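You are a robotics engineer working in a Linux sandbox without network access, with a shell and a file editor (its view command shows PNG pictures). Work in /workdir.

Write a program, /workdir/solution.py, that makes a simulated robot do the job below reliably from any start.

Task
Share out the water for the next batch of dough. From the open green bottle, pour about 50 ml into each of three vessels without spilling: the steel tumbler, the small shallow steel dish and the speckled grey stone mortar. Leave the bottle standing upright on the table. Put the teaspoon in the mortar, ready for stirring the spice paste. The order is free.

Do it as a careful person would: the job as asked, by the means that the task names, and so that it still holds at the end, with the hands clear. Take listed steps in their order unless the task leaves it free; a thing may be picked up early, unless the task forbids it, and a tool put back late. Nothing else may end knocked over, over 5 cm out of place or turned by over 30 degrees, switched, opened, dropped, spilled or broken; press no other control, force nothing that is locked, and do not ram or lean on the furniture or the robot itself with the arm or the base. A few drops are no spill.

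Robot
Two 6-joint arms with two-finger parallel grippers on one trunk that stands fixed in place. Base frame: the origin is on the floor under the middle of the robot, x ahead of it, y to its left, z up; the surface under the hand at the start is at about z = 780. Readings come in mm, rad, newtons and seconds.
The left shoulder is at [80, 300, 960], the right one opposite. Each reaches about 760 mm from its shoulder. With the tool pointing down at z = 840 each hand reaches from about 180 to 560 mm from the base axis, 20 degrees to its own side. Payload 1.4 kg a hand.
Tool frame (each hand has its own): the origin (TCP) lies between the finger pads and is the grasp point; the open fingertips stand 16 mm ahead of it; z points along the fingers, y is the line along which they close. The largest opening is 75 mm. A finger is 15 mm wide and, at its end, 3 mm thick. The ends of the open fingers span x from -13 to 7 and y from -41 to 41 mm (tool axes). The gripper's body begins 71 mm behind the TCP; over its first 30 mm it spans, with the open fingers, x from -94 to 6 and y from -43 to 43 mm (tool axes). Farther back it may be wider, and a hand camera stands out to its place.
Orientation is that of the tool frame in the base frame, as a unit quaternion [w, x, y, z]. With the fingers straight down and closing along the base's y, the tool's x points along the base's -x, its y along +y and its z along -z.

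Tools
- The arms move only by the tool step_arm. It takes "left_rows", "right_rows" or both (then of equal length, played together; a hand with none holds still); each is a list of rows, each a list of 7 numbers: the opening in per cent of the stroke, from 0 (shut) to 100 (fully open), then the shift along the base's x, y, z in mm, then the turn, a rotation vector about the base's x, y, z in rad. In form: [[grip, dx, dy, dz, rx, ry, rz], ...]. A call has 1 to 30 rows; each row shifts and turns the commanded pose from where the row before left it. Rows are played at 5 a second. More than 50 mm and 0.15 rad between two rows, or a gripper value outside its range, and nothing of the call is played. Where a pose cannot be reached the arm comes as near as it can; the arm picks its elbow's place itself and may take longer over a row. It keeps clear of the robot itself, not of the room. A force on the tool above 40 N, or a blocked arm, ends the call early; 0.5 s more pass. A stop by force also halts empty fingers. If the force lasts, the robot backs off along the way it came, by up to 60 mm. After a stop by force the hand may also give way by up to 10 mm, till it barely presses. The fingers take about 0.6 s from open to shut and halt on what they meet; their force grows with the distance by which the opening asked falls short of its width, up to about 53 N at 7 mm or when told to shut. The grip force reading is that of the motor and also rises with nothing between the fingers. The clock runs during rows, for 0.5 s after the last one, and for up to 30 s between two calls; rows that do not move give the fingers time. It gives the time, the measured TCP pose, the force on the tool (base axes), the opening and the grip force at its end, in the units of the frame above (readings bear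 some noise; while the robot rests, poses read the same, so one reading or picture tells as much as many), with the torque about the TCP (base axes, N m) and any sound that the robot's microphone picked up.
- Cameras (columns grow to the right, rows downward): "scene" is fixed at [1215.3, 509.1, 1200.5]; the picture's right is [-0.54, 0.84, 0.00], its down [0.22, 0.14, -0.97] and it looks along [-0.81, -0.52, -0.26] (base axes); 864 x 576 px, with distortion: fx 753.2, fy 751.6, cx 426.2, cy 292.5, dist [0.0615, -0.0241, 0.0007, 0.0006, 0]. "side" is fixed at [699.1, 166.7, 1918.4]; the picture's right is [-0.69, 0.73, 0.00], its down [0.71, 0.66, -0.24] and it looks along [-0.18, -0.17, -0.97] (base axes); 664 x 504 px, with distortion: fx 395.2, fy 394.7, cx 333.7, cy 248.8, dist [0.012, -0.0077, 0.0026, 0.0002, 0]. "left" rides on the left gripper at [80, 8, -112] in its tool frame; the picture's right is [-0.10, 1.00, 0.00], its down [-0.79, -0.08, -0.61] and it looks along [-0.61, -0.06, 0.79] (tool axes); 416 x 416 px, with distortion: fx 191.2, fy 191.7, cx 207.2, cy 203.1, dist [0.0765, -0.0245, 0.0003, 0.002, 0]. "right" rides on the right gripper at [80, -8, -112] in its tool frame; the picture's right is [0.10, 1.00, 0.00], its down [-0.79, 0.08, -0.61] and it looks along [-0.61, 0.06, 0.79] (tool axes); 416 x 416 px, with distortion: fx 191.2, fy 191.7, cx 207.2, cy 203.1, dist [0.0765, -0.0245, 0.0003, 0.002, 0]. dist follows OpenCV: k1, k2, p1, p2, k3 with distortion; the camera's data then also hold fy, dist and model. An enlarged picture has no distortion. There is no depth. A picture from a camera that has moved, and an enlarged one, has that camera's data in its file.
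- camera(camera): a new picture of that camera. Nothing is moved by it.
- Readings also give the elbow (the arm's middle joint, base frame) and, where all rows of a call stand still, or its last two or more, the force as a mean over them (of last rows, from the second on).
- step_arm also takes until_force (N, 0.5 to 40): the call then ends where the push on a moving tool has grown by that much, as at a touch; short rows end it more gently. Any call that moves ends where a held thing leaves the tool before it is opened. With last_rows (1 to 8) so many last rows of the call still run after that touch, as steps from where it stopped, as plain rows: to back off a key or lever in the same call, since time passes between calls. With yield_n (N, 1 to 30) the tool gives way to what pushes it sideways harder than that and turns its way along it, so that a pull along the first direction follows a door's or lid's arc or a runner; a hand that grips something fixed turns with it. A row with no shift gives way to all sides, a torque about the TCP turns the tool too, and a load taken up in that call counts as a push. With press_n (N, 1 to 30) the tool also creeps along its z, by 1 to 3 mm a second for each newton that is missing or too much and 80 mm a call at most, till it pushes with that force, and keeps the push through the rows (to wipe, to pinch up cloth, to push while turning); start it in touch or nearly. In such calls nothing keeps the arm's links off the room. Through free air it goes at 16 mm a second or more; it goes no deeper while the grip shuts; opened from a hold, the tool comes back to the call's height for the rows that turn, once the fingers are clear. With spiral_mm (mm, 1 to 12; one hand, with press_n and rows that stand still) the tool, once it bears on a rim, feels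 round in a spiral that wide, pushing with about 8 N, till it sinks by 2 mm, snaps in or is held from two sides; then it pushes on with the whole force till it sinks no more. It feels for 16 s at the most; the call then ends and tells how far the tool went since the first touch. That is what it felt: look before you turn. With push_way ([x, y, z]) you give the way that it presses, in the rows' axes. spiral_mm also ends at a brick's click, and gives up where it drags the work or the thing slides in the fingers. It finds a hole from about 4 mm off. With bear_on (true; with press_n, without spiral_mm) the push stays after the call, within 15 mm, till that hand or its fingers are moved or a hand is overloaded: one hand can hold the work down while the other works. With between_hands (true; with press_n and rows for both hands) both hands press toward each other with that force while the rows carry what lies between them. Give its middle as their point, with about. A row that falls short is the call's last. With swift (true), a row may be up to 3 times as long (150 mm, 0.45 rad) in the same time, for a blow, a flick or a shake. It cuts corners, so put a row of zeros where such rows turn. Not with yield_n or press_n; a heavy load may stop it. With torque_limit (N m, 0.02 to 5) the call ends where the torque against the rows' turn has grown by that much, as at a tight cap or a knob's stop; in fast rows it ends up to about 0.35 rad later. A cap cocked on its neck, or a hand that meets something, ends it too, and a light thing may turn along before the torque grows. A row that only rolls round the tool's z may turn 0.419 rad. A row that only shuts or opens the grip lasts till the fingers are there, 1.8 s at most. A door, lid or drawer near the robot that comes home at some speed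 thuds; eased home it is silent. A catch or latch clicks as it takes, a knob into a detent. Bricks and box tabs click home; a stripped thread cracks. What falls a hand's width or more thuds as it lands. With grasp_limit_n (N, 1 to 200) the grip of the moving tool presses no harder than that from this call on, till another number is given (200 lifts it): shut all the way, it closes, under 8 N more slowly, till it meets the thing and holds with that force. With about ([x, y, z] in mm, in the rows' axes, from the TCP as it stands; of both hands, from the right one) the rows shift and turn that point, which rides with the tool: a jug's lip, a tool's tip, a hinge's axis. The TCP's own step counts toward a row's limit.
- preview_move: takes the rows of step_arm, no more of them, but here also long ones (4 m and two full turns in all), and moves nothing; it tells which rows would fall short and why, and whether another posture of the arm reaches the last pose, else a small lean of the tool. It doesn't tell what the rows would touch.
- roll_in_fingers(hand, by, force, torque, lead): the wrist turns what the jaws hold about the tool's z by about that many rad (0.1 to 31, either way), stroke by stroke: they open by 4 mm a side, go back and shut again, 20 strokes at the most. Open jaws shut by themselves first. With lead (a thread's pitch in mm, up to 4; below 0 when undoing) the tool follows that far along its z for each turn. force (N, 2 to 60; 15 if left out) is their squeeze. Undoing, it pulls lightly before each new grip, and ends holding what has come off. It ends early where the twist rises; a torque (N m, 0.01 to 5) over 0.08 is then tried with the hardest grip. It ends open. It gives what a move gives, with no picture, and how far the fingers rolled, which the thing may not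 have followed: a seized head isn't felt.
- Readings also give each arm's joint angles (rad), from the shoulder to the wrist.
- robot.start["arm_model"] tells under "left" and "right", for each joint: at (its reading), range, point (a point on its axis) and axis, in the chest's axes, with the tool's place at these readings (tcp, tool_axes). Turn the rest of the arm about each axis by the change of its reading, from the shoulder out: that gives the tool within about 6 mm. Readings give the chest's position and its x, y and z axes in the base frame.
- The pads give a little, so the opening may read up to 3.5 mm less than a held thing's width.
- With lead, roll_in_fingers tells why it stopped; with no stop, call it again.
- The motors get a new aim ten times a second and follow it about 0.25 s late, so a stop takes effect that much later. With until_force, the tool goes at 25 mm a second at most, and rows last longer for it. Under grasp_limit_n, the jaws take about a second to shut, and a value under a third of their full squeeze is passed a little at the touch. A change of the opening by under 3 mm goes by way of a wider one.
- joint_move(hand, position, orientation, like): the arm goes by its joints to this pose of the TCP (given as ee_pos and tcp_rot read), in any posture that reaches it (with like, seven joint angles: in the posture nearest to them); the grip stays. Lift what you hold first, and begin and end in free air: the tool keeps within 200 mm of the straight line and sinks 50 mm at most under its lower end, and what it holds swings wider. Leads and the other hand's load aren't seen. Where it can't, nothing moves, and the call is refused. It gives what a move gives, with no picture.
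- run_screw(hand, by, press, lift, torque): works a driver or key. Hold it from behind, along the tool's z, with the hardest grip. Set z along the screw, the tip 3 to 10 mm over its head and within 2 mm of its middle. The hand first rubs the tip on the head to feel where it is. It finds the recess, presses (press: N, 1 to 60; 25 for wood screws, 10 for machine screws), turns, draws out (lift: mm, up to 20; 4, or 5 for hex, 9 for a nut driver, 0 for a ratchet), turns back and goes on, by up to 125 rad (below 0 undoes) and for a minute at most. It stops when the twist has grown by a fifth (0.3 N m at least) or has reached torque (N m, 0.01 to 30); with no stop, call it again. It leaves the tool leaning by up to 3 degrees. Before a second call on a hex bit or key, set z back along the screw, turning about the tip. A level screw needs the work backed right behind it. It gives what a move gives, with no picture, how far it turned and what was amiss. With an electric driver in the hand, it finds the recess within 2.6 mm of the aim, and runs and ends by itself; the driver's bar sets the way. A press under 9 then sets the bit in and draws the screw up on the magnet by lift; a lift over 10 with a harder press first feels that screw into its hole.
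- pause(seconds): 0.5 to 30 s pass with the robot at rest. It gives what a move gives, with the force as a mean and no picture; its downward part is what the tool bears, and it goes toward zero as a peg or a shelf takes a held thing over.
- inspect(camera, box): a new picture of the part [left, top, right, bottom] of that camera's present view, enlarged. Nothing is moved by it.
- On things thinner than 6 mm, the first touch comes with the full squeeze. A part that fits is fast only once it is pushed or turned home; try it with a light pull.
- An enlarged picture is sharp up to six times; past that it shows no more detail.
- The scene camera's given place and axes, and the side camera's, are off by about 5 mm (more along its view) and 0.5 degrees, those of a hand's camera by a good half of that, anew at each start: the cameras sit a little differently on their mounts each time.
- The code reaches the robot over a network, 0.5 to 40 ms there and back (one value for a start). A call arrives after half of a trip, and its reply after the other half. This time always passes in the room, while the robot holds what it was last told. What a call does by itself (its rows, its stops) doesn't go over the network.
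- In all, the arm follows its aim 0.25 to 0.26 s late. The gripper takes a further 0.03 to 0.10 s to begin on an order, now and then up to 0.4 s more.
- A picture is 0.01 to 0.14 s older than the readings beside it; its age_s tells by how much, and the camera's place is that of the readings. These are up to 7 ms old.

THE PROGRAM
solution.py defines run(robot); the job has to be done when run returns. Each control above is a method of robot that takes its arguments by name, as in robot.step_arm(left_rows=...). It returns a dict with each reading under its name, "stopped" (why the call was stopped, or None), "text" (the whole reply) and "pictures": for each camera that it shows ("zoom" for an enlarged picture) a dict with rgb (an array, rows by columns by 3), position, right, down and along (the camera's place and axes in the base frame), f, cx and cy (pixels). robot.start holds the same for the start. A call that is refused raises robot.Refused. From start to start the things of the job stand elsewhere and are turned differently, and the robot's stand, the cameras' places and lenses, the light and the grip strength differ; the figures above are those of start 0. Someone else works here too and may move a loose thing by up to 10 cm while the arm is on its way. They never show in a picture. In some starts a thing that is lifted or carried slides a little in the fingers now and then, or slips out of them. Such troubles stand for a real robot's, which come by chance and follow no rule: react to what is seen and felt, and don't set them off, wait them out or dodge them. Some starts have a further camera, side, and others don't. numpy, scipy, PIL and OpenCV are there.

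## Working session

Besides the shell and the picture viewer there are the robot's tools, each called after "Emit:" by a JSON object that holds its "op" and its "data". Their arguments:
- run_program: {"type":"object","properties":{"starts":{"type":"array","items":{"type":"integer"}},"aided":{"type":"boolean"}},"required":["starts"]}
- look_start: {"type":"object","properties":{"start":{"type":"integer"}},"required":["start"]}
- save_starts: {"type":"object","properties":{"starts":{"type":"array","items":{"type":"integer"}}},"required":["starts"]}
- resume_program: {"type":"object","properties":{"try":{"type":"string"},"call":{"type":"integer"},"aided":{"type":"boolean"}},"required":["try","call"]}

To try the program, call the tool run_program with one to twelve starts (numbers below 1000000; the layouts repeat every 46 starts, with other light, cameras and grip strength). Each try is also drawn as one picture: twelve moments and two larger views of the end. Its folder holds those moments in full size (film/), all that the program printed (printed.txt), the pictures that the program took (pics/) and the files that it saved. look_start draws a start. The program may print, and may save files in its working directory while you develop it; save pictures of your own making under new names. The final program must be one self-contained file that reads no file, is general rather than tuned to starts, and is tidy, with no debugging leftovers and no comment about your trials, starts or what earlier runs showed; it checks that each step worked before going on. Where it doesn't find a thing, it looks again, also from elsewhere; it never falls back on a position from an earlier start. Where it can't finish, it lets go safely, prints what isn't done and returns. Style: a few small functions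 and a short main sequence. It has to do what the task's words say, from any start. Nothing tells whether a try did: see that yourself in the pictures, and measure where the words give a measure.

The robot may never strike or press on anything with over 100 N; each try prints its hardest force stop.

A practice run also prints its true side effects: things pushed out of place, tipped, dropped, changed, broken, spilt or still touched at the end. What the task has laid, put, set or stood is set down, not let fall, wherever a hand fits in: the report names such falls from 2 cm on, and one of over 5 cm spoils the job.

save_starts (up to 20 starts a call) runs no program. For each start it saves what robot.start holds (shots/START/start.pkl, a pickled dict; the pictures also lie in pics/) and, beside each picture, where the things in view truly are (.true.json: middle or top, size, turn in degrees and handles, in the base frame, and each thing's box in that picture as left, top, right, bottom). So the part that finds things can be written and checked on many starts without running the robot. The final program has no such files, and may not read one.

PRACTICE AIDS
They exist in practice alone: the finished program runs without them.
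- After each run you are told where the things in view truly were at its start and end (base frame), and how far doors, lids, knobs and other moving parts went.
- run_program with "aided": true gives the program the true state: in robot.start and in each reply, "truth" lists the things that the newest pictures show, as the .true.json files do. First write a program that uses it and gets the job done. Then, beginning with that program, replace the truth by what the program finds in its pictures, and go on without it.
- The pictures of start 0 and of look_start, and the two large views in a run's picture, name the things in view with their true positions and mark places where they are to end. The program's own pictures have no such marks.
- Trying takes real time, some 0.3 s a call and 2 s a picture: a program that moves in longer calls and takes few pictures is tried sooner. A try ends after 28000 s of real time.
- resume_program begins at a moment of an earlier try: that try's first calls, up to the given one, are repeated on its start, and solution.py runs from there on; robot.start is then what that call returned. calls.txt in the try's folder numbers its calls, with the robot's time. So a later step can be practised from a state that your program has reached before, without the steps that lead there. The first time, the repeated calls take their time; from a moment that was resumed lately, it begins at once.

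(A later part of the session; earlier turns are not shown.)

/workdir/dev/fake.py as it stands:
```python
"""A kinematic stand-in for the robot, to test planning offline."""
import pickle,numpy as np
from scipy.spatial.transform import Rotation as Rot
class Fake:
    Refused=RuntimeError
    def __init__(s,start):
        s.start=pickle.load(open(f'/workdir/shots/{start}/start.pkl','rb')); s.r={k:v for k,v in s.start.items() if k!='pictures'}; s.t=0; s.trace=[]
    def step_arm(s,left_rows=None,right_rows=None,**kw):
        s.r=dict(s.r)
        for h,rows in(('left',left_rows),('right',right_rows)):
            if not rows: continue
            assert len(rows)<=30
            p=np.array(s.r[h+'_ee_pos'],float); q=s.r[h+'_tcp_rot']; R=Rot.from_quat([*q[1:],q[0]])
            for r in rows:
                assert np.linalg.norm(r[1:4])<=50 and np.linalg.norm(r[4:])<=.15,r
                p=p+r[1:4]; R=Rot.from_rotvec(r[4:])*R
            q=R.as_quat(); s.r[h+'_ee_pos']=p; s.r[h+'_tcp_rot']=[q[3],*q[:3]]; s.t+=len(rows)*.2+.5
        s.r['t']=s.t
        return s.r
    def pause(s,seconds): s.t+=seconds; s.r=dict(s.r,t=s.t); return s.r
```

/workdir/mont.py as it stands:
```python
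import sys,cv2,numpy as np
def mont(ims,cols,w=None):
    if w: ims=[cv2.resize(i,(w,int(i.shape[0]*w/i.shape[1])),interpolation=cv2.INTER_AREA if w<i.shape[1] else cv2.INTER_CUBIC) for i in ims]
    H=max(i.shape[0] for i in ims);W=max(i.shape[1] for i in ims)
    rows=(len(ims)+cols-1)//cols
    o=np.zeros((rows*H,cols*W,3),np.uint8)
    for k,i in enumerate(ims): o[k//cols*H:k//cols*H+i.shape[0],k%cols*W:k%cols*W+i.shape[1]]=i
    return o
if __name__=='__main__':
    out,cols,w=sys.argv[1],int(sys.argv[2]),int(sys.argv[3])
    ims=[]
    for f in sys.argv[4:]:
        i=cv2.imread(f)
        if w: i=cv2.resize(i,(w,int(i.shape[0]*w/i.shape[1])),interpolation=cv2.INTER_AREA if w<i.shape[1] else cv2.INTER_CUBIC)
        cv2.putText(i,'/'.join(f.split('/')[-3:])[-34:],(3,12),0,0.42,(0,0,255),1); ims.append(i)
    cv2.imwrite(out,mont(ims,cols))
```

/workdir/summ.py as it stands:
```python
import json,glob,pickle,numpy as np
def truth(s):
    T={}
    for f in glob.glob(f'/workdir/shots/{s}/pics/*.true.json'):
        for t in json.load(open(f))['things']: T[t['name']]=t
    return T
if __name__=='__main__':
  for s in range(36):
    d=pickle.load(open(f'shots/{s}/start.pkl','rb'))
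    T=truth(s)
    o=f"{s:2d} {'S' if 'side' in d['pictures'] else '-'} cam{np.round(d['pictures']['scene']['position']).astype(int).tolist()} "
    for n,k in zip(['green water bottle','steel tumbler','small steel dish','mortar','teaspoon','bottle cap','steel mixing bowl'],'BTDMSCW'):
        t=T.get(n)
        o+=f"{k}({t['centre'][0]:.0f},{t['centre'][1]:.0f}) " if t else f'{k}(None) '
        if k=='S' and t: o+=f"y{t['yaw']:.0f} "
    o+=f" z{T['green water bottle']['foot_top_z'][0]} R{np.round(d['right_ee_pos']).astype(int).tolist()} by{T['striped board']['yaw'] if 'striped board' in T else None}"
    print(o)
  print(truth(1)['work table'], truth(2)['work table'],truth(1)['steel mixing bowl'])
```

```bash
cd /workdir; cut -c1-260 runs/017_start30/log.txt | sed -n 1,200p | grep -n -v "settle\|slid by" | sed -n 1,60p; cat dev/t_show.py
```

```text
1:38 survey dish [431.9  36.7 795. ] tilt 0.0 votes 4.29 true [432.0, 38.0, 795.0] yaw -64.0 tilt 0 z [780.0, 811.0]
2:38 survey tumbler [ 681.4 -138.2  827. ] tilt 0.0 votes 2.13 true [682.0, -135.0, 828.0] yaw -104.0 tilt 0 z [780.0, 875.0]
3:38 survey bottle [ 403.6 -207.1  906.8] tilt 0.0 votes 4.64 true [404.0, -205.0, 907.0] yaw 95.0 tilt 0 z [780.0, 1034.0]
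4:38 survey mortar [ 483.2 -396.9  823.8] tilt 0.0 votes 1.81 true [484.0, -394.0, 825.0] yaw -40.0 tilt 0 z [780.0, 870.0]
5:38    chest [-7.7 -0.2  0.5  0.2 -0.3 -0. ]
6:38    scene [-0.2  0.9 -1.4 -0.4 -0.1  0.1]
7:38    left seat [ 0.1 -0.2 -0.   0.   0.   0. ]
8:38    left joints [ 0.   0.1  0.  -1.2 -0.4 -1.2]
9:38    left camera [ 0.4 -0.2 -0.2 -0.3  0.1 -0.1]
10:38    right seat [-0.2  0.2  0.1  0.  -0.   0. ]
11:38    right joints [ 0.   0.1 -0.  -1.5  0.  -0.9]
12:38    right camera [-0.4  0.8  0.5 -0.3  0.1  0.1]
13:55   look_down [ 340. -350.  780.] 160 votes before None
14:58   look_down [ 317.5 -366.2  787.8] 70 votes before 1.1021329911427542
15:58 seek spoon [ 318.8 -361.3  787. ] tilt 0.0 yaw -78 votes 2.15 true [320.0, -358.0, 787.0] yaw -77.0 tilt 0 z [780.0, 794.0]
17:74 examine 0.7 bottle [ 404.  -206.5  906.8] tilt 0.0 votes 1.65 true [404.0, -205.0, 907.0] yaw 95.0 tilt 0 z [780.0, 1034.0] off [-0.1  0.2 -0.  -1.3 -0.4 -1.1]
19:77 examine 1.3 bottle [ 405.1 -205.9  906.8] tilt 0.0 votes 1.79 true [404.0, -205.0, 907.0] yaw 95.0 tilt 0 z [780.0, 1034.0] off [-0.1  0.2  0.  -1.2 -0.4 -1.2]
21:80 examine 0.7 bottle [ 404.9 -206.6  906.8] tilt 0.0 votes 1.45 true [404.0, -205.0, 907.0] yaw 95.0 tilt 0 z [780.0, 1034.0] off [-0.1  0.2  0.  -1.1 -0.4 -1.2]
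23:82 examine 0.1 bottle [ 404.8 -206.4  906.8] tilt 0.0 votes 1.21 true [404.0, -205.0, 907.0] yaw 95.0 tilt 0 z [780.0, 1034.0] off [-0.1  0.2  0.  -1.1 -0.3 -1.3]
27:88   jaws r 0 72.6 [ 407.4 -209.8  891.1] err(tool) [ 0.8 -1.6  0.9] [-0.2 -0.  -0.1] bias [-0.5  0.6  0.2 -0.8 -0.2 -0.5] call 48
31:101 grip bottle [ 539.9  -91.1 1116.8] tilt 0.08 slide [-2.6 -0.8] -0.5 true [539.0, -86.0, 1070.0] yaw 132.0 tilt 1 z [943.0, 1198.0] | 
32:101   level None 3.75
33:101   level left 70.0
36:108 grip bottle [ 543.6 -140.  1079.1] tilt 0.25 slide [-2.8 -0.8] -0.2 true [542.0, -136.0, 1033.0] yaw 132.0 tilt 1 z [905.0, 1160.0] | 
37:108   level None 3.75
38:108   level left 71.0
39:108 GAUGE 9.8 eq tilt 111.35 call 66
42:122 grip bottle [ 537.9 -112.6 1040.3] tilt 2.40 slide [-3.  1.] -2.2 true [536.0, -111.0, 995.0] yaw 137.0 tilt 1 z [867.0, 1122.0] | 
45:129 grip bottle [ 540.8 -111.5  952.8] tilt 1.73 slide [-6.   0.7] -0.1 true [539.0, -109.0, 907.0] yaw 137.0 tilt 1 z [780.0, 1035.0] | 
46:136   jaws r 100 75.2 [ 553.2 -106.8  933.6] err(tool) [-3.7 -0.6  0.7] [ 0.3 -0.8  0.1] bias [0. 0. 0. 0. 0. 0.] call 83
47:138 examine 21.2 bottle [ 545.5 -109.6  906.8] tilt 0.0 votes 1.44 true [545.0, -107.0, 907.0] yaw 139.0 tilt 0 z [780.0, 1034.0] off [-0.1  0.2  0.  -1.  -0.3 -1.3]
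49:150 examine 1.6 spoon [ 320.2 -361.2  787. ] tilt 0.0 yaw -78 votes 1.22 true [320.0, -358.0, 787.0] yaw -77.0 tilt 0 z [780.0, 794.0] off [-0.1  0.3  0.  -1.2 -0.3 -1.3]
51:153 examine 0.6 spoon [ 320.6 -361.   787. ] tilt 0.0 yaw -78 votes 1.26 true [320.0, -358.0, 787.0] yaw -77.0 tilt 0 z [780.0, 794.0] off [-0.1  0.3  0.  -1.2 -0.4 -1.2]
52:157   jaws r 40.0 30.0 [ 308.5 -313.3  847.7] err(tool) [-0.   1.5  1.6] [-0.3  0.2 -0.2] bias [-0.1  0.6  0.3 -0.6  0.3 -0. ] call 95
54:159     z 799.1 lag -0.2 push 1.0
55:159     z 796.4 lag 3.1 push 7.4
56:160     z 796.3 lag 6.0 push 10.6
57:162   jaws r 0 7.8 [ 310.9 -314.5  796.5] err(tool) [ 3.7 -0.4 -5.4] [-0.2  1.2 -0.2] bias [-0.1  0.6  0.3 -0.6  0.3 -0. ] call 100
58:164 lift_spoon right 36
60:175 examine 1.9 mortar [ 481.8 -398.2  823.8] tilt 0.0 votes 0.55 true [484.0, -394.0, 825.0] yaw -40.0 tilt 0 z [780.0, 870.0] off [ 0.   0.1  0.  -0.5 -0.6 -1.3]
64:184     z 909.8 lag 3.8 push 2.2
65:186   jaws r 40.0 29.7 [ 532.8 -426.9  910.2] err(tool) [-0.3 -0.  -0.2] [-0.  -0.1  0. ] bias [0. 0. 0. 0. 0. 0.] call 118
66:190   jaws r 100 74.5 [ 530.4 -423.2 1004.4] err(tool) [-0.   2.7 -1.7] [-0.2 -0.4  0.1] bias [0. 0. 0. 0. 0. 0.] call 120
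67:190 in mortar True true [518.0, -416.0, 859.0] yaw 150.0 tilt 53 z [799.0, 920.0] true [484.0, -394.0, 825.0] yaw -40.0 tilt 0 z [780.0, 870.0]
68:202 PRINT real 423 p c Lr 10 Sr in=True
from lib import *
run,t0,t1=sys.argv[1],float(sys.argv[2]),float(sys.argv[3]); T=make_things(); ims=[]
for r in load_rec(run):
    if t0<=r['t']<=t1:
        v=rec_view(r); ts=[]
        for n,p in r['things'].items():
            held=[(tool@(b if n=='bottle' else s)) for tool,b,s in r['tools'].values() if n in('bottle','spoon') and (b if n=='bottle' else s) is not None]
            if held or p is not None: t=copy(T[n]); t.pose=held[0] if held else p; ts.append(t)
        im=draw(v,(v.rgb*(0.6+0.4*v.clear[...,None])).astype(np.uint8),ts); k=480/max(im.shape[:2]); im=cv2.resize(im,None,fx=k,fy=k,interpolation=cv2.INTER_AREA)
        im=np.pad(im,((0,480-im.shape[0]),(0,480-im.shape[1]),(0,0))); cv2.putText(im,f"{r['t']:.0f} {r['name']} {r['by'][-2]}",(5,15),0,.5,(255,255,255)); ims.append(im)
ims+=[ims[0]*0]*(-len(ims)%3)
cv2.imwrite('/workdir/v/'+(sys.argv[4] if len(sys.argv)>4 else 'm')+'.png',np.vstack([np.hstack(ims[k:k+3]) for k in range(0,len(ims),3)]))
```

```bash
cd /workdir; awk '$1>95 && $1<310' runs/017_start26/log.txt | cut -c1-230 | grep -v "slid by" | head -120
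```

```text
96   settle r [ 397.3 -134.   892.7] err(tool) [-0.7  0.3 -0.3] [-0.1 -0.1 -0.1] bias [ 0.1  0.5 -0.1 -1.   0.1  0.1]
98   jaws r 0 71.6 [ 397.6 -133.6  892.9] err(tool) [-0.9  0.1  0.1] [-0.1 -0.1 -0.1] bias [ 0.1  0.5 -0.1 -1.   0.1  0.1] call 51
101   settle r [ 398.1 -133.7 1020.4] err(tool) [ 1.6 -0.3  0.5] [-0. -0.  0.] bias [-0.1 -0.7 -0.8 -2.6 -1.   0.3]
110   settle r [ 543.7  -88.3 1102.7] err(tool) [-0.8  0.7  1. ] [-0.1  0.2  0.2] bias [ 0.1 -1.6 -0.4 -3.1  0.   0.1]
110 grip bottle [ 548.2  -87.1 1109.1] tilt 3.42 slide [8.  7.6] 3.2 true [561.0, -96.0, 1108.0] yaw 140.0 tilt 2 z [979.0, 1236.0] | 
110   level None 46.5
110   level left 56.25
117   settle r [ 536.2 -141.3 1070.2] err(tool) [ 0.1 -0.3  0.2] [0.  0.5 0.3] bias [ 0.1 -1.6 -0.4 -3.1  0.   0.1]
117 grip bottle [ 545.2 -139.  1077.3] tilt 1.00 slide [ 7.1 13. ] 1.8 true [552.0, -148.0, 1075.0] yaw 140.0 tilt 1 z [947.0, 1203.0] | 
117   level None 46.5
117   level left 48.5
117 GAUGE 176.8 eq tilt 91.95 call 69
130 PRINT mortar: the right arm was stopped (stopped in row 1 (right hand): the arm was blocked; the commanded pose is now the measured one)
131     waited 68.24
134   jaws l 100 75.0 [ 416.9    3.9 1094.6] err(tool) [ 3.3 -0.5  3.3] [-0.  -0.3 -0.7] bias [0. 0. 0. 0. 0. 0.] call 75
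135   jaws l 100 75.0 [ 416.9    3.9 1094.6] err(tool) [ 3.3 -0.5  3.3] [-0.  -0.3 -0.7] bias [0. 0. 0. 0. 0. 0.] call 76
141 PRINT mortar: the right arm was stopped (stopped in row 1 (right hand): the arm was blocked; the commanded pose is now the measured one)
142     waited 69.82
145   jaws l 100 75.0 [ 417.2    4.1 1094.7] err(tool) [ 3.5 -0.3  3.1] [-0.  -0.3 -0.7] bias [0. 0. 0. 0. 0. 0.] call 81
146   jaws l 100 75.0 [ 417.2    4.1 1094.7] err(tool) [ 3.5 -0.3  3.1] [-0.  -0.3 -0.7] bias [0. 0. 0. 0. 0. 0.] call 82
146   settle r [ 340.2 -627.5 1017.8] err(tool) [0.  0.1 0. ] [-0.  0. -0.] bias [ 0.  -1.1 -0.1 -1.9  0.5 -0.6]
152   settle r [ 337.9 -632.2  971.7] err(tool) [ 1.  -0.1 -1.1] [ 0.3  0.2 -0.2] bias [ 0.7  0.1  0.2 -0.8  1.4  0.3]
152 grip bottle [ 340.7 -625.3  967.9] tilt 82.61 slide [8.3 1.9] -1.3 true [368.0, -622.0, 963.0] yaw 137.0 tilt 83 z [897.0, 1029.0] | mortar [ 436.5 -529.6  823.8] tilt 0.0 votes 0.37 true [456.0, -530.0, 825.0] yaw 52.0 tilt 0
157   settle r [ 348.3 -638.2  927.7] err(tool) [ 0.1 -0.2  0.1] [-0.   0.1 -0.2] bias [ 0.9  0.4 -0.8 -0.9  2.1  0.7]
157 grip bottle [ 363.8 -622.9  925.5] tilt 89.79 slide [-5.7  3.7] -0.1 true [378.0, -630.0, 924.0] yaw 139.0 tilt 90 z [872.0, 975.0] | mortar [ 440.9 -523.4  823.8] tilt 0.0 votes 0.44 true [456.0, -530.0, 825.0] yaw 52.0 tilt 
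163 PRINT mortar: the right arm was stopped (stopped in row 6 (right hand): the arm was blocked; the commanded pose is now the measured one)
164     waited 68.62
166   jaws l 100 75.0 [ 416.5    6.1 1090.8] err(tool) [ 3.6 -0.2  3.1] [-0.  -0.3 -0.7] bias [0. 0. 0. 0. 0. 0.] call 99
167   jaws l 100 75.0 [ 416.5    6.1 1090.8] err(tool) [ 3.6 -0.2  3.1] [-0.  -0.3 -0.7] bias [0. 0. 0. 0. 0. 0.] call 100
174 PRINT mortar: the right arm was stopped (stopped in row 1 (right hand): the arm was blocked; the commanded pose is now the measured one)
175     waited 68.89
177   jaws l 100 75.0 [ 416.9    6.3 1091.2] err(tool) [3.7 0.3 2.7] [-0.  -0.3 -0.7] bias [0. 0. 0. 0. 0. 0.] call 105
178   jaws l 100 75.0 [ 416.9    6.3 1091.2] err(tool) [3.7 0.3 2.7] [-0.  -0.3 -0.7] bias [0. 0. 0. 0. 0. 0.] call 106
201 survey tumbler [ 574.2 -121.5  827. ] tilt 0.0 votes 0.92 true [586.0, -127.0, 828.0] yaw -41.0 tilt 0 z [780.0, 875.0]
201 survey spoon [ 304.6 -260.2  787. ] tilt 0.0 yaw -100 votes 1.85 true [321.0, -264.0, 787.0] yaw -99.0 tilt 0 z [780.0, 794.0]
201 survey mortar [ 441.1 -523.4  823.8] tilt 0.0 votes 0.85 true [456.0, -530.0, 825.0] yaw 52.0 tilt 0 z [780.0, 870.0]
201 survey dish [383.2  64.  795. ] tilt 0.0 votes 2.28 true [391.0, 57.0, 795.0] yaw 165.0 tilt 0 z [780.0, 811.0]
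201    chest [ 4.1  6.8 -3.1  0.6 -0.6  0.3]
201    scene [-1.8 -1.7  3.4  0.2  0.6  0.2]
201    left seat [-2.5  1.2 -0.4 -0.  -0.1 -0. ]
201    left joints [-0.2 -0.6 -0.2 -0.1  1.2  1.6]
201    left camera [ 1.8  1.5 -0.9 -0.4  0.1 -0.2]
201    right seat [ 2.5 -1.  -0.4  0.1  0.1 -0.1]
201    right joints [-0.6  0.9 -0.4  6.7 -0.5  0.6]
201    right camera [-0.8  0.9  0.6  0.   0.1  0.4]
222 PRINT mortar: the right arm was stopped (stopped in row 1 (right hand): the arm was blocked; the commanded pose is now the measured one)
223     waited 69.04
225   jaws l 100 75.0 [ 421.8    5.3 1099.4] err(tool) [ 5.3 -2.5 -0.6] [-0.1  0.2 -1.5] bias [0. 0. 0. 0. 0. 0.] call 123
226   jaws l 100 75.0 [ 421.8    5.3 1099.4] err(tool) [ 5.3 -2.5 -0.6] [-0.1  0.2 -1.5] bias [0. 0. 0. 0. 0. 0.] call 124
226   settle r [ 342.8 -634.6 1012.4] err(tool) [0.  0.1 0. ] [-0.  0.  0.] bias [ 0.  -0.3 -0.2 -0.8  0.5 -0.7]
233 PRINT mortar: the right arm was stopped (stopped in row 5 (right hand): the arm was blocked; the commanded pose is now the measured one)
234     waited 70.75
236   jaws l 100 75.0 [ 422.1    5.4 1099.3] err(tool) [ 5.6 -2.3 -0.5] [-0.3  0.3 -1.6] bias [0. 0. 0. 0. 0. 0.] call 129
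238   jaws l 100 75.0 [ 422.1    5.4 1099.3] err(tool) [ 5.6 -2.3 -0.5] [-0.3  0.3 -1.6] bias [0. 0. 0. 0. 0. 0.] call 130
242   settle r [ 345.4 -637.8 1012.6] err(tool) [1.5 6.  3.4] [ 0.1  1.1 -0.5] bias [ 0.  -0.3 -0.2 -0.8  0.5 -0.7]
246 PRINT mortar: the right arm was stopped (stopped in row 1 (right hand): the arm was blocked; the commanded pose is now the measured one)
247     waited 70.88
249   jaws l 100 75.0 [ 421.6    6.3 1091.8] err(tool) [ 8.2 -4.5  2.5] [ 0.6  0.4 -2.4] bias [0. 0. 0. 0. 0. 0.] call 137
250   jaws l 100 75.0 [ 421.6    6.3 1091.8] err(tool) [ 8.2 -4.5  2.5] [ 0.6  0.4 -2.4] bias [0. 0. 0. 0. 0. 0.] call 138
273 survey tumbler [ 575.2 -120.6  827. ] tilt 0.0 votes 0.91 true [586.0, -127.0, 828.0] yaw -41.0 tilt 0 z [780.0, 875.0]
273 survey spoon [ 304.6 -260.2  787. ] tilt 0.0 yaw -100 votes 1.85 true [321.0, -264.0, 787.0] yaw -99.0 tilt 0 z [780.0, 794.0]
273 survey mortar [ 442.  -521.9  823.8] tilt 0.0 votes 0.88 true [456.0, -530.0, 825.0] yaw 52.0 tilt 0 z [780.0, 870.0]
273 survey dish [384.   64.9 795. ] tilt 0.0 votes 2.11 true [391.0, 57.0, 795.0] yaw 165.0 tilt 0 z [780.0, 811.0]
273    chest [ 3.4  7.6 -3.3  0.7 -0.6  0.4]
273    scene [-2.2 -2.1  3.4  0.1  0.6  0.2]
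273    left seat [-2.6  1.2 -0.5  0.  -0.1 -0. ]
273    left joints [-0.2 -0.5 -0.1 -0.2  1.2  1.6]
273    left camera [ 2.2  1.5 -1.1 -0.4  0.2 -0.2]
273    right seat [ 2.7 -1.  -0.3  0.1  0.1 -0.1]
273    right joints [-0.6  0.9 -0.4  6.7 -0.5  0.6]
273    right camera [-0.9  0.9  0.6  0.   0.1  0.4]
295   settle r [ 442.4 -671.9 1032. ] err(tool) [1.7 3.8 1.9] [0.2 0.1 1. ] bias [-0.6 -0.6  0.4 -0.  -1.1 -3.4]
298 PRINT mortar: the right arm was stopped (stopped in row 4 (right hand): the arm was blocked; the commanded pose is now the measured one)
299     waited 71.65
302   jaws l 100 75.0 [ 418.1   11.6 1093.7] err(tool) [ 7.8 -3.8 -3.2] [ 0.1  0.8 -2.6] bias [0. 0. 0. 0. 0. 0.] call 157
303   jaws l 100 75.0 [ 418.1   11.6 1093.7] err(tool) [ 7.8 -3.8 -3.2] [ 0.1  0.8 -2.6] bias [0. 0. 0. 0. 0. 0.] call 158
307   settle r [ 438.9 -672.1 1032.4] err(tool) [ 2.1  3.4 -1.6] [-0.4  0.3 -0.1] bias [-0.2 -1.2 -0.8  0.3 -0.3 -0.8]
309   settle r [ 439.4 -676.7  987.5] err(tool) [ 0.5 -3.1 -1.3] [ 0.2 -0.3 -0.3] bias [ 0.  -0.5  0.1 -0.3 -0.  -0.4]
309 grip bottle [ 439.7 -659.8  984.8] tilt 82.07 slide [-1.5  2.6] -0.0 true [457.0, -666.0, 987.0] yaw 172.0 tilt 82 z [920.0, 1054.0] | mortar [ 441.4 -521.8  823.8] tilt 0.0 votes 0.47 true [456.0, -530.0, 825.0] yaw 52.0 tilt
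```

```bash
cd /workdir; python3 dev/t_show.py 017_start30 100 109 m; head -30 runs/017_start26/log.txt | cut -c1-230; cat dev/lib.py; sed -n 60,80p runs/017_start26/calls.txt | cut -c1-300
```

```text
40 survey tumbler [ 574.8 -124.8  827. ] tilt 0.0 votes 1.33 true [586.0, -127.0, 828.0] yaw -41.0 tilt 0 z [780.0, 875.0]
40 survey mortar [ 437.  -530.   823.8] tilt 0.0 votes 1.37 true [456.0, -530.0, 825.0] yaw 52.0 tilt 0 z [780.0, 870.0]
40 survey dish [383.2  62.1 795. ] tilt 0.0 votes 3.73 true [391.0, 57.0, 795.0] yaw 165.0 tilt 0 z [780.0, 811.0]
40 survey bottle [ 399.4 -137.   906.8] tilt 0.0 votes 4.56 true [411.0, -142.0, 907.0] yaw -165.0 tilt 0 z [780.0, 1034.0]
40    chest [-0.7  7.3 -0.6  0.4 -0.2  0.4]
40    scene [-2.7 -2.   1.8  0.2  0.6  0.3]
40    left seat [-1.4  0.9 -0.3 -0.  -0.1 -0. ]
40    left joints [-0.  -0.6 -0.2 -0.2  1.3  2.4]
40    left camera [ 1.1  1.3  0.1 -0.4  0.  -0.1]
40    right seat [ 1.4 -0.7  0.1  0.1  0.1 -0. ]
40    right joints [-0.2  0.7  0.3  5.5 -0.3  2.3]
40    right camera [0.  0.2 0.9 0.1 0.4 0.4]
64   look_down [ 340. -350.  780.] 160 votes before None
68   look_down [ 303.  -270.   787.8] 70 votes before 0.9115814048230966
68 seek spoon [ 304.6 -260.2  787. ] tilt 0.0 yaw -100 votes 1.85 true [321.0, -264.0, 787.0] yaw -99.0 tilt 0 z [780.0, 794.0]
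82   settle r [ 375.  -204.7  980.1] err(tool) [-0.2 -0.3 -0.4] [ 0.1 -0.2 -0.6] bias [ 0.   0.2  0.4 -0.1 -0.6 -0.6]
82 examine 5.4 bottle [ 394.1 -138.2  906.8] tilt 0.0 votes 1.60 true [411.0, -142.0, 907.0] yaw -165.0 tilt 0 z [780.0, 1034.0] off [-0.4  0.7 -0.   5.8 -0.6  1.7]
85   settle r [ 369.6 -205.   900.9] err(tool) [-1.1  0.2  0.4] [ 0.  -0.4 -0.4] bias [ 0.2  0.3  0.8 -1.3 -0.3  0.7]
85 examine 2.6 bottle [ 396.2 -136.6  906.8] tilt 0.0 votes 1.77 true [411.0, -142.0, 907.0] yaw -165.0 tilt 0 z [780.0, 1034.0] off [-0.5  0.7 -0.1  5.8 -0.5  1.5]
87   settle r [ 377.6 -181.3  899.7] err(tool) [-2.2  2.2  0.2] [-0.5 -0.4  0.3] bias [ 0.2  0.3  0.8 -1.3 -0.3  0.7]
87 examine 0.3 bottle [ 396.4 -136.8  906.8] tilt 0.0 votes 1.39 true [411.0, -142.0, 907.0] yaw -165.0 tilt 0 z [780.0, 1034.0] off [-0.5  0.7 -0.2  5.6 -0.4  1.3]
90   settle r [ 385.1 -162.9  894.4] err(tool) [0.9 1.7 0.5] [-0.2  0.1  0.6] bias [-0.   0.3 -0.   0.2  0.  -0.2]
90 examine 0.3 bottle [ 396.7 -136.7  906.8] tilt 0.0 votes 1.21 true [411.0, -142.0, 907.0] yaw -165.0 tilt 0 z [780.0, 1034.0] off [-0.5  0.7 -0.2  5.6 -0.4  1.3]
93   settle r [ 385.9 -164.   894.6] err(tool) [ 0.8  0.8 -0.4] [0.1 0.1 0.4] bias [-0.   0.3 -0.   0.2  0.  -0.2]
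95   settle r [ 392.  -148.5  893.2] err(tool) [0.5 0.4 0.3] [-0.2 -0.1  0.2] bias [ 0.1  0.5 -0.1 -1.   0.1  0.1]
96   settle r [ 397.3 -134.   892.7] err(tool) [-0.7  0.3 -0.3] [-0.1 -0.1 -0.1] bias [ 0.1  0.5 -0.1 -1.   0.1  0.1]
98   jaws r 0 71.6 [ 397.6 -133.6  892.9] err(tool) [-0.9  0.1  0.1] [-0.1 -0.1 -0.1] bias [ 0.1  0.5 -0.1 -1.   0.1  0.1] call 51
101   settle r [ 398.1 -133.7 1020.4] err(tool) [ 1.6 -0.3  0.5] [-0. -0.  0.] bias [-0.1 -0.7 -0.8 -2.6 -1.   0.3]
110   settle r [ 543.7  -88.3 1102.7] err(tool) [-0.8  0.7  1. ] [-0.1  0.2  0.2] bias [ 0.1 -1.6 -0.4 -3.1  0.   0.1]
110   slid by [6. 7.] 4.7 score [172. 269.]
import os; os.environ['OPENBLAS_NUM_THREADS']='1'; os.environ.setdefault('MALLOC_TRIM_THRESHOLD_','1000000000')
import sys,glob,pickle,time; sys.path.insert(0,'/workdir/dev'); sys.path.insert(0,'/workdir')
import ctypes; ctypes.CDLL('libc.so.6').mallopt(-1,2**30); ctypes.CDLL('libc.so.6').mallopt(-3,2**25)
from mont import mont
from summ import truth
for f in sorted(glob.glob('/workdir/src/[a-'+os.environ.get('UPTO','z')+']_*.py')): exec(compile(open(f).read(),f,'exec'))
np.set_printoptions(precision=2,suppress=True,linewidth=200)
NAMES={'bottle':'green water bottle','tumbler':'steel tumbler','dish':'small steel dish','mortar':'mortar','spoon':'teaspoon'}
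def true_poses(s):
    T=truth(s); return {k:shift(*T[n]['centre'][:2],TABLE)@(turn('z',T[n]['yaw'])@shift(47) if k=='spoon' else np.eye(4)) for k,n in NAMES.items()}
def draw(v,rgb,things,k=1):
    im=cv2.resize(rgb[...,::-1],None,fx=k,fy=k,interpolation=cv2.INTER_CUBIC)
    for t in things:
        _,px,nr,sh=t.outline(v,t.pose)
        for q in px[sh]:
            if np.abs(q).max()<5000: cv2.circle(im,tuple(np.rint((q+.5)*k-.5).astype(int).tolist()),1,(0,0,255),-1)
    return im
from fake import Fake
def load_rec(folder):
    R=pickle.load(open(f'/workdir/runs/{folder}/rec.pkl','rb')); files=sorted(glob.glob(f'/workdir/runs/{folder}/pics/*_zoom.png'),key=lambda f:int(os.path.basename(f).split('_')[0]))
    for r in R: r['file']=files[r['n']] if r['n']<len(files) else None
    return R
def rec_view(r,pixel=None):
    rgb=cv2.imread(r['file'])[...,::-1].copy(); p=r['pose'].copy()
    v=View({**r['pic'],'rgb':rgb},r['tint'],pixel or r['pixel'],lambda:p,r['name']!='scene'); v.rgb=rgb
    v.clear=np.unpackbits(r['clear'])[:v.clear.size].reshape(v.clear.shape).astype(np.float32)
    return v
60 111.0 s inspect
61 112.0 s inspect
62 112.8 s inspect
63 116.0 s step_arm
64 117.4 s step_arm
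65 117.5 s inspect
66 117.8 s inspect
67 118.8 s inspect
68 119.8 s inspect
69 120.5 s inspect
70 127.7 s step_arm
71 129.0 s step_arm
72 130.3 s step_arm
73 131.3 s pause
74 132.3 s pause
75 133.5 s step_arm
76 134.6 s step_arm
77 140.1 s step_arm
78 141.4 s step_arm
79 142.4 s pause
80 143.4 s pause
```

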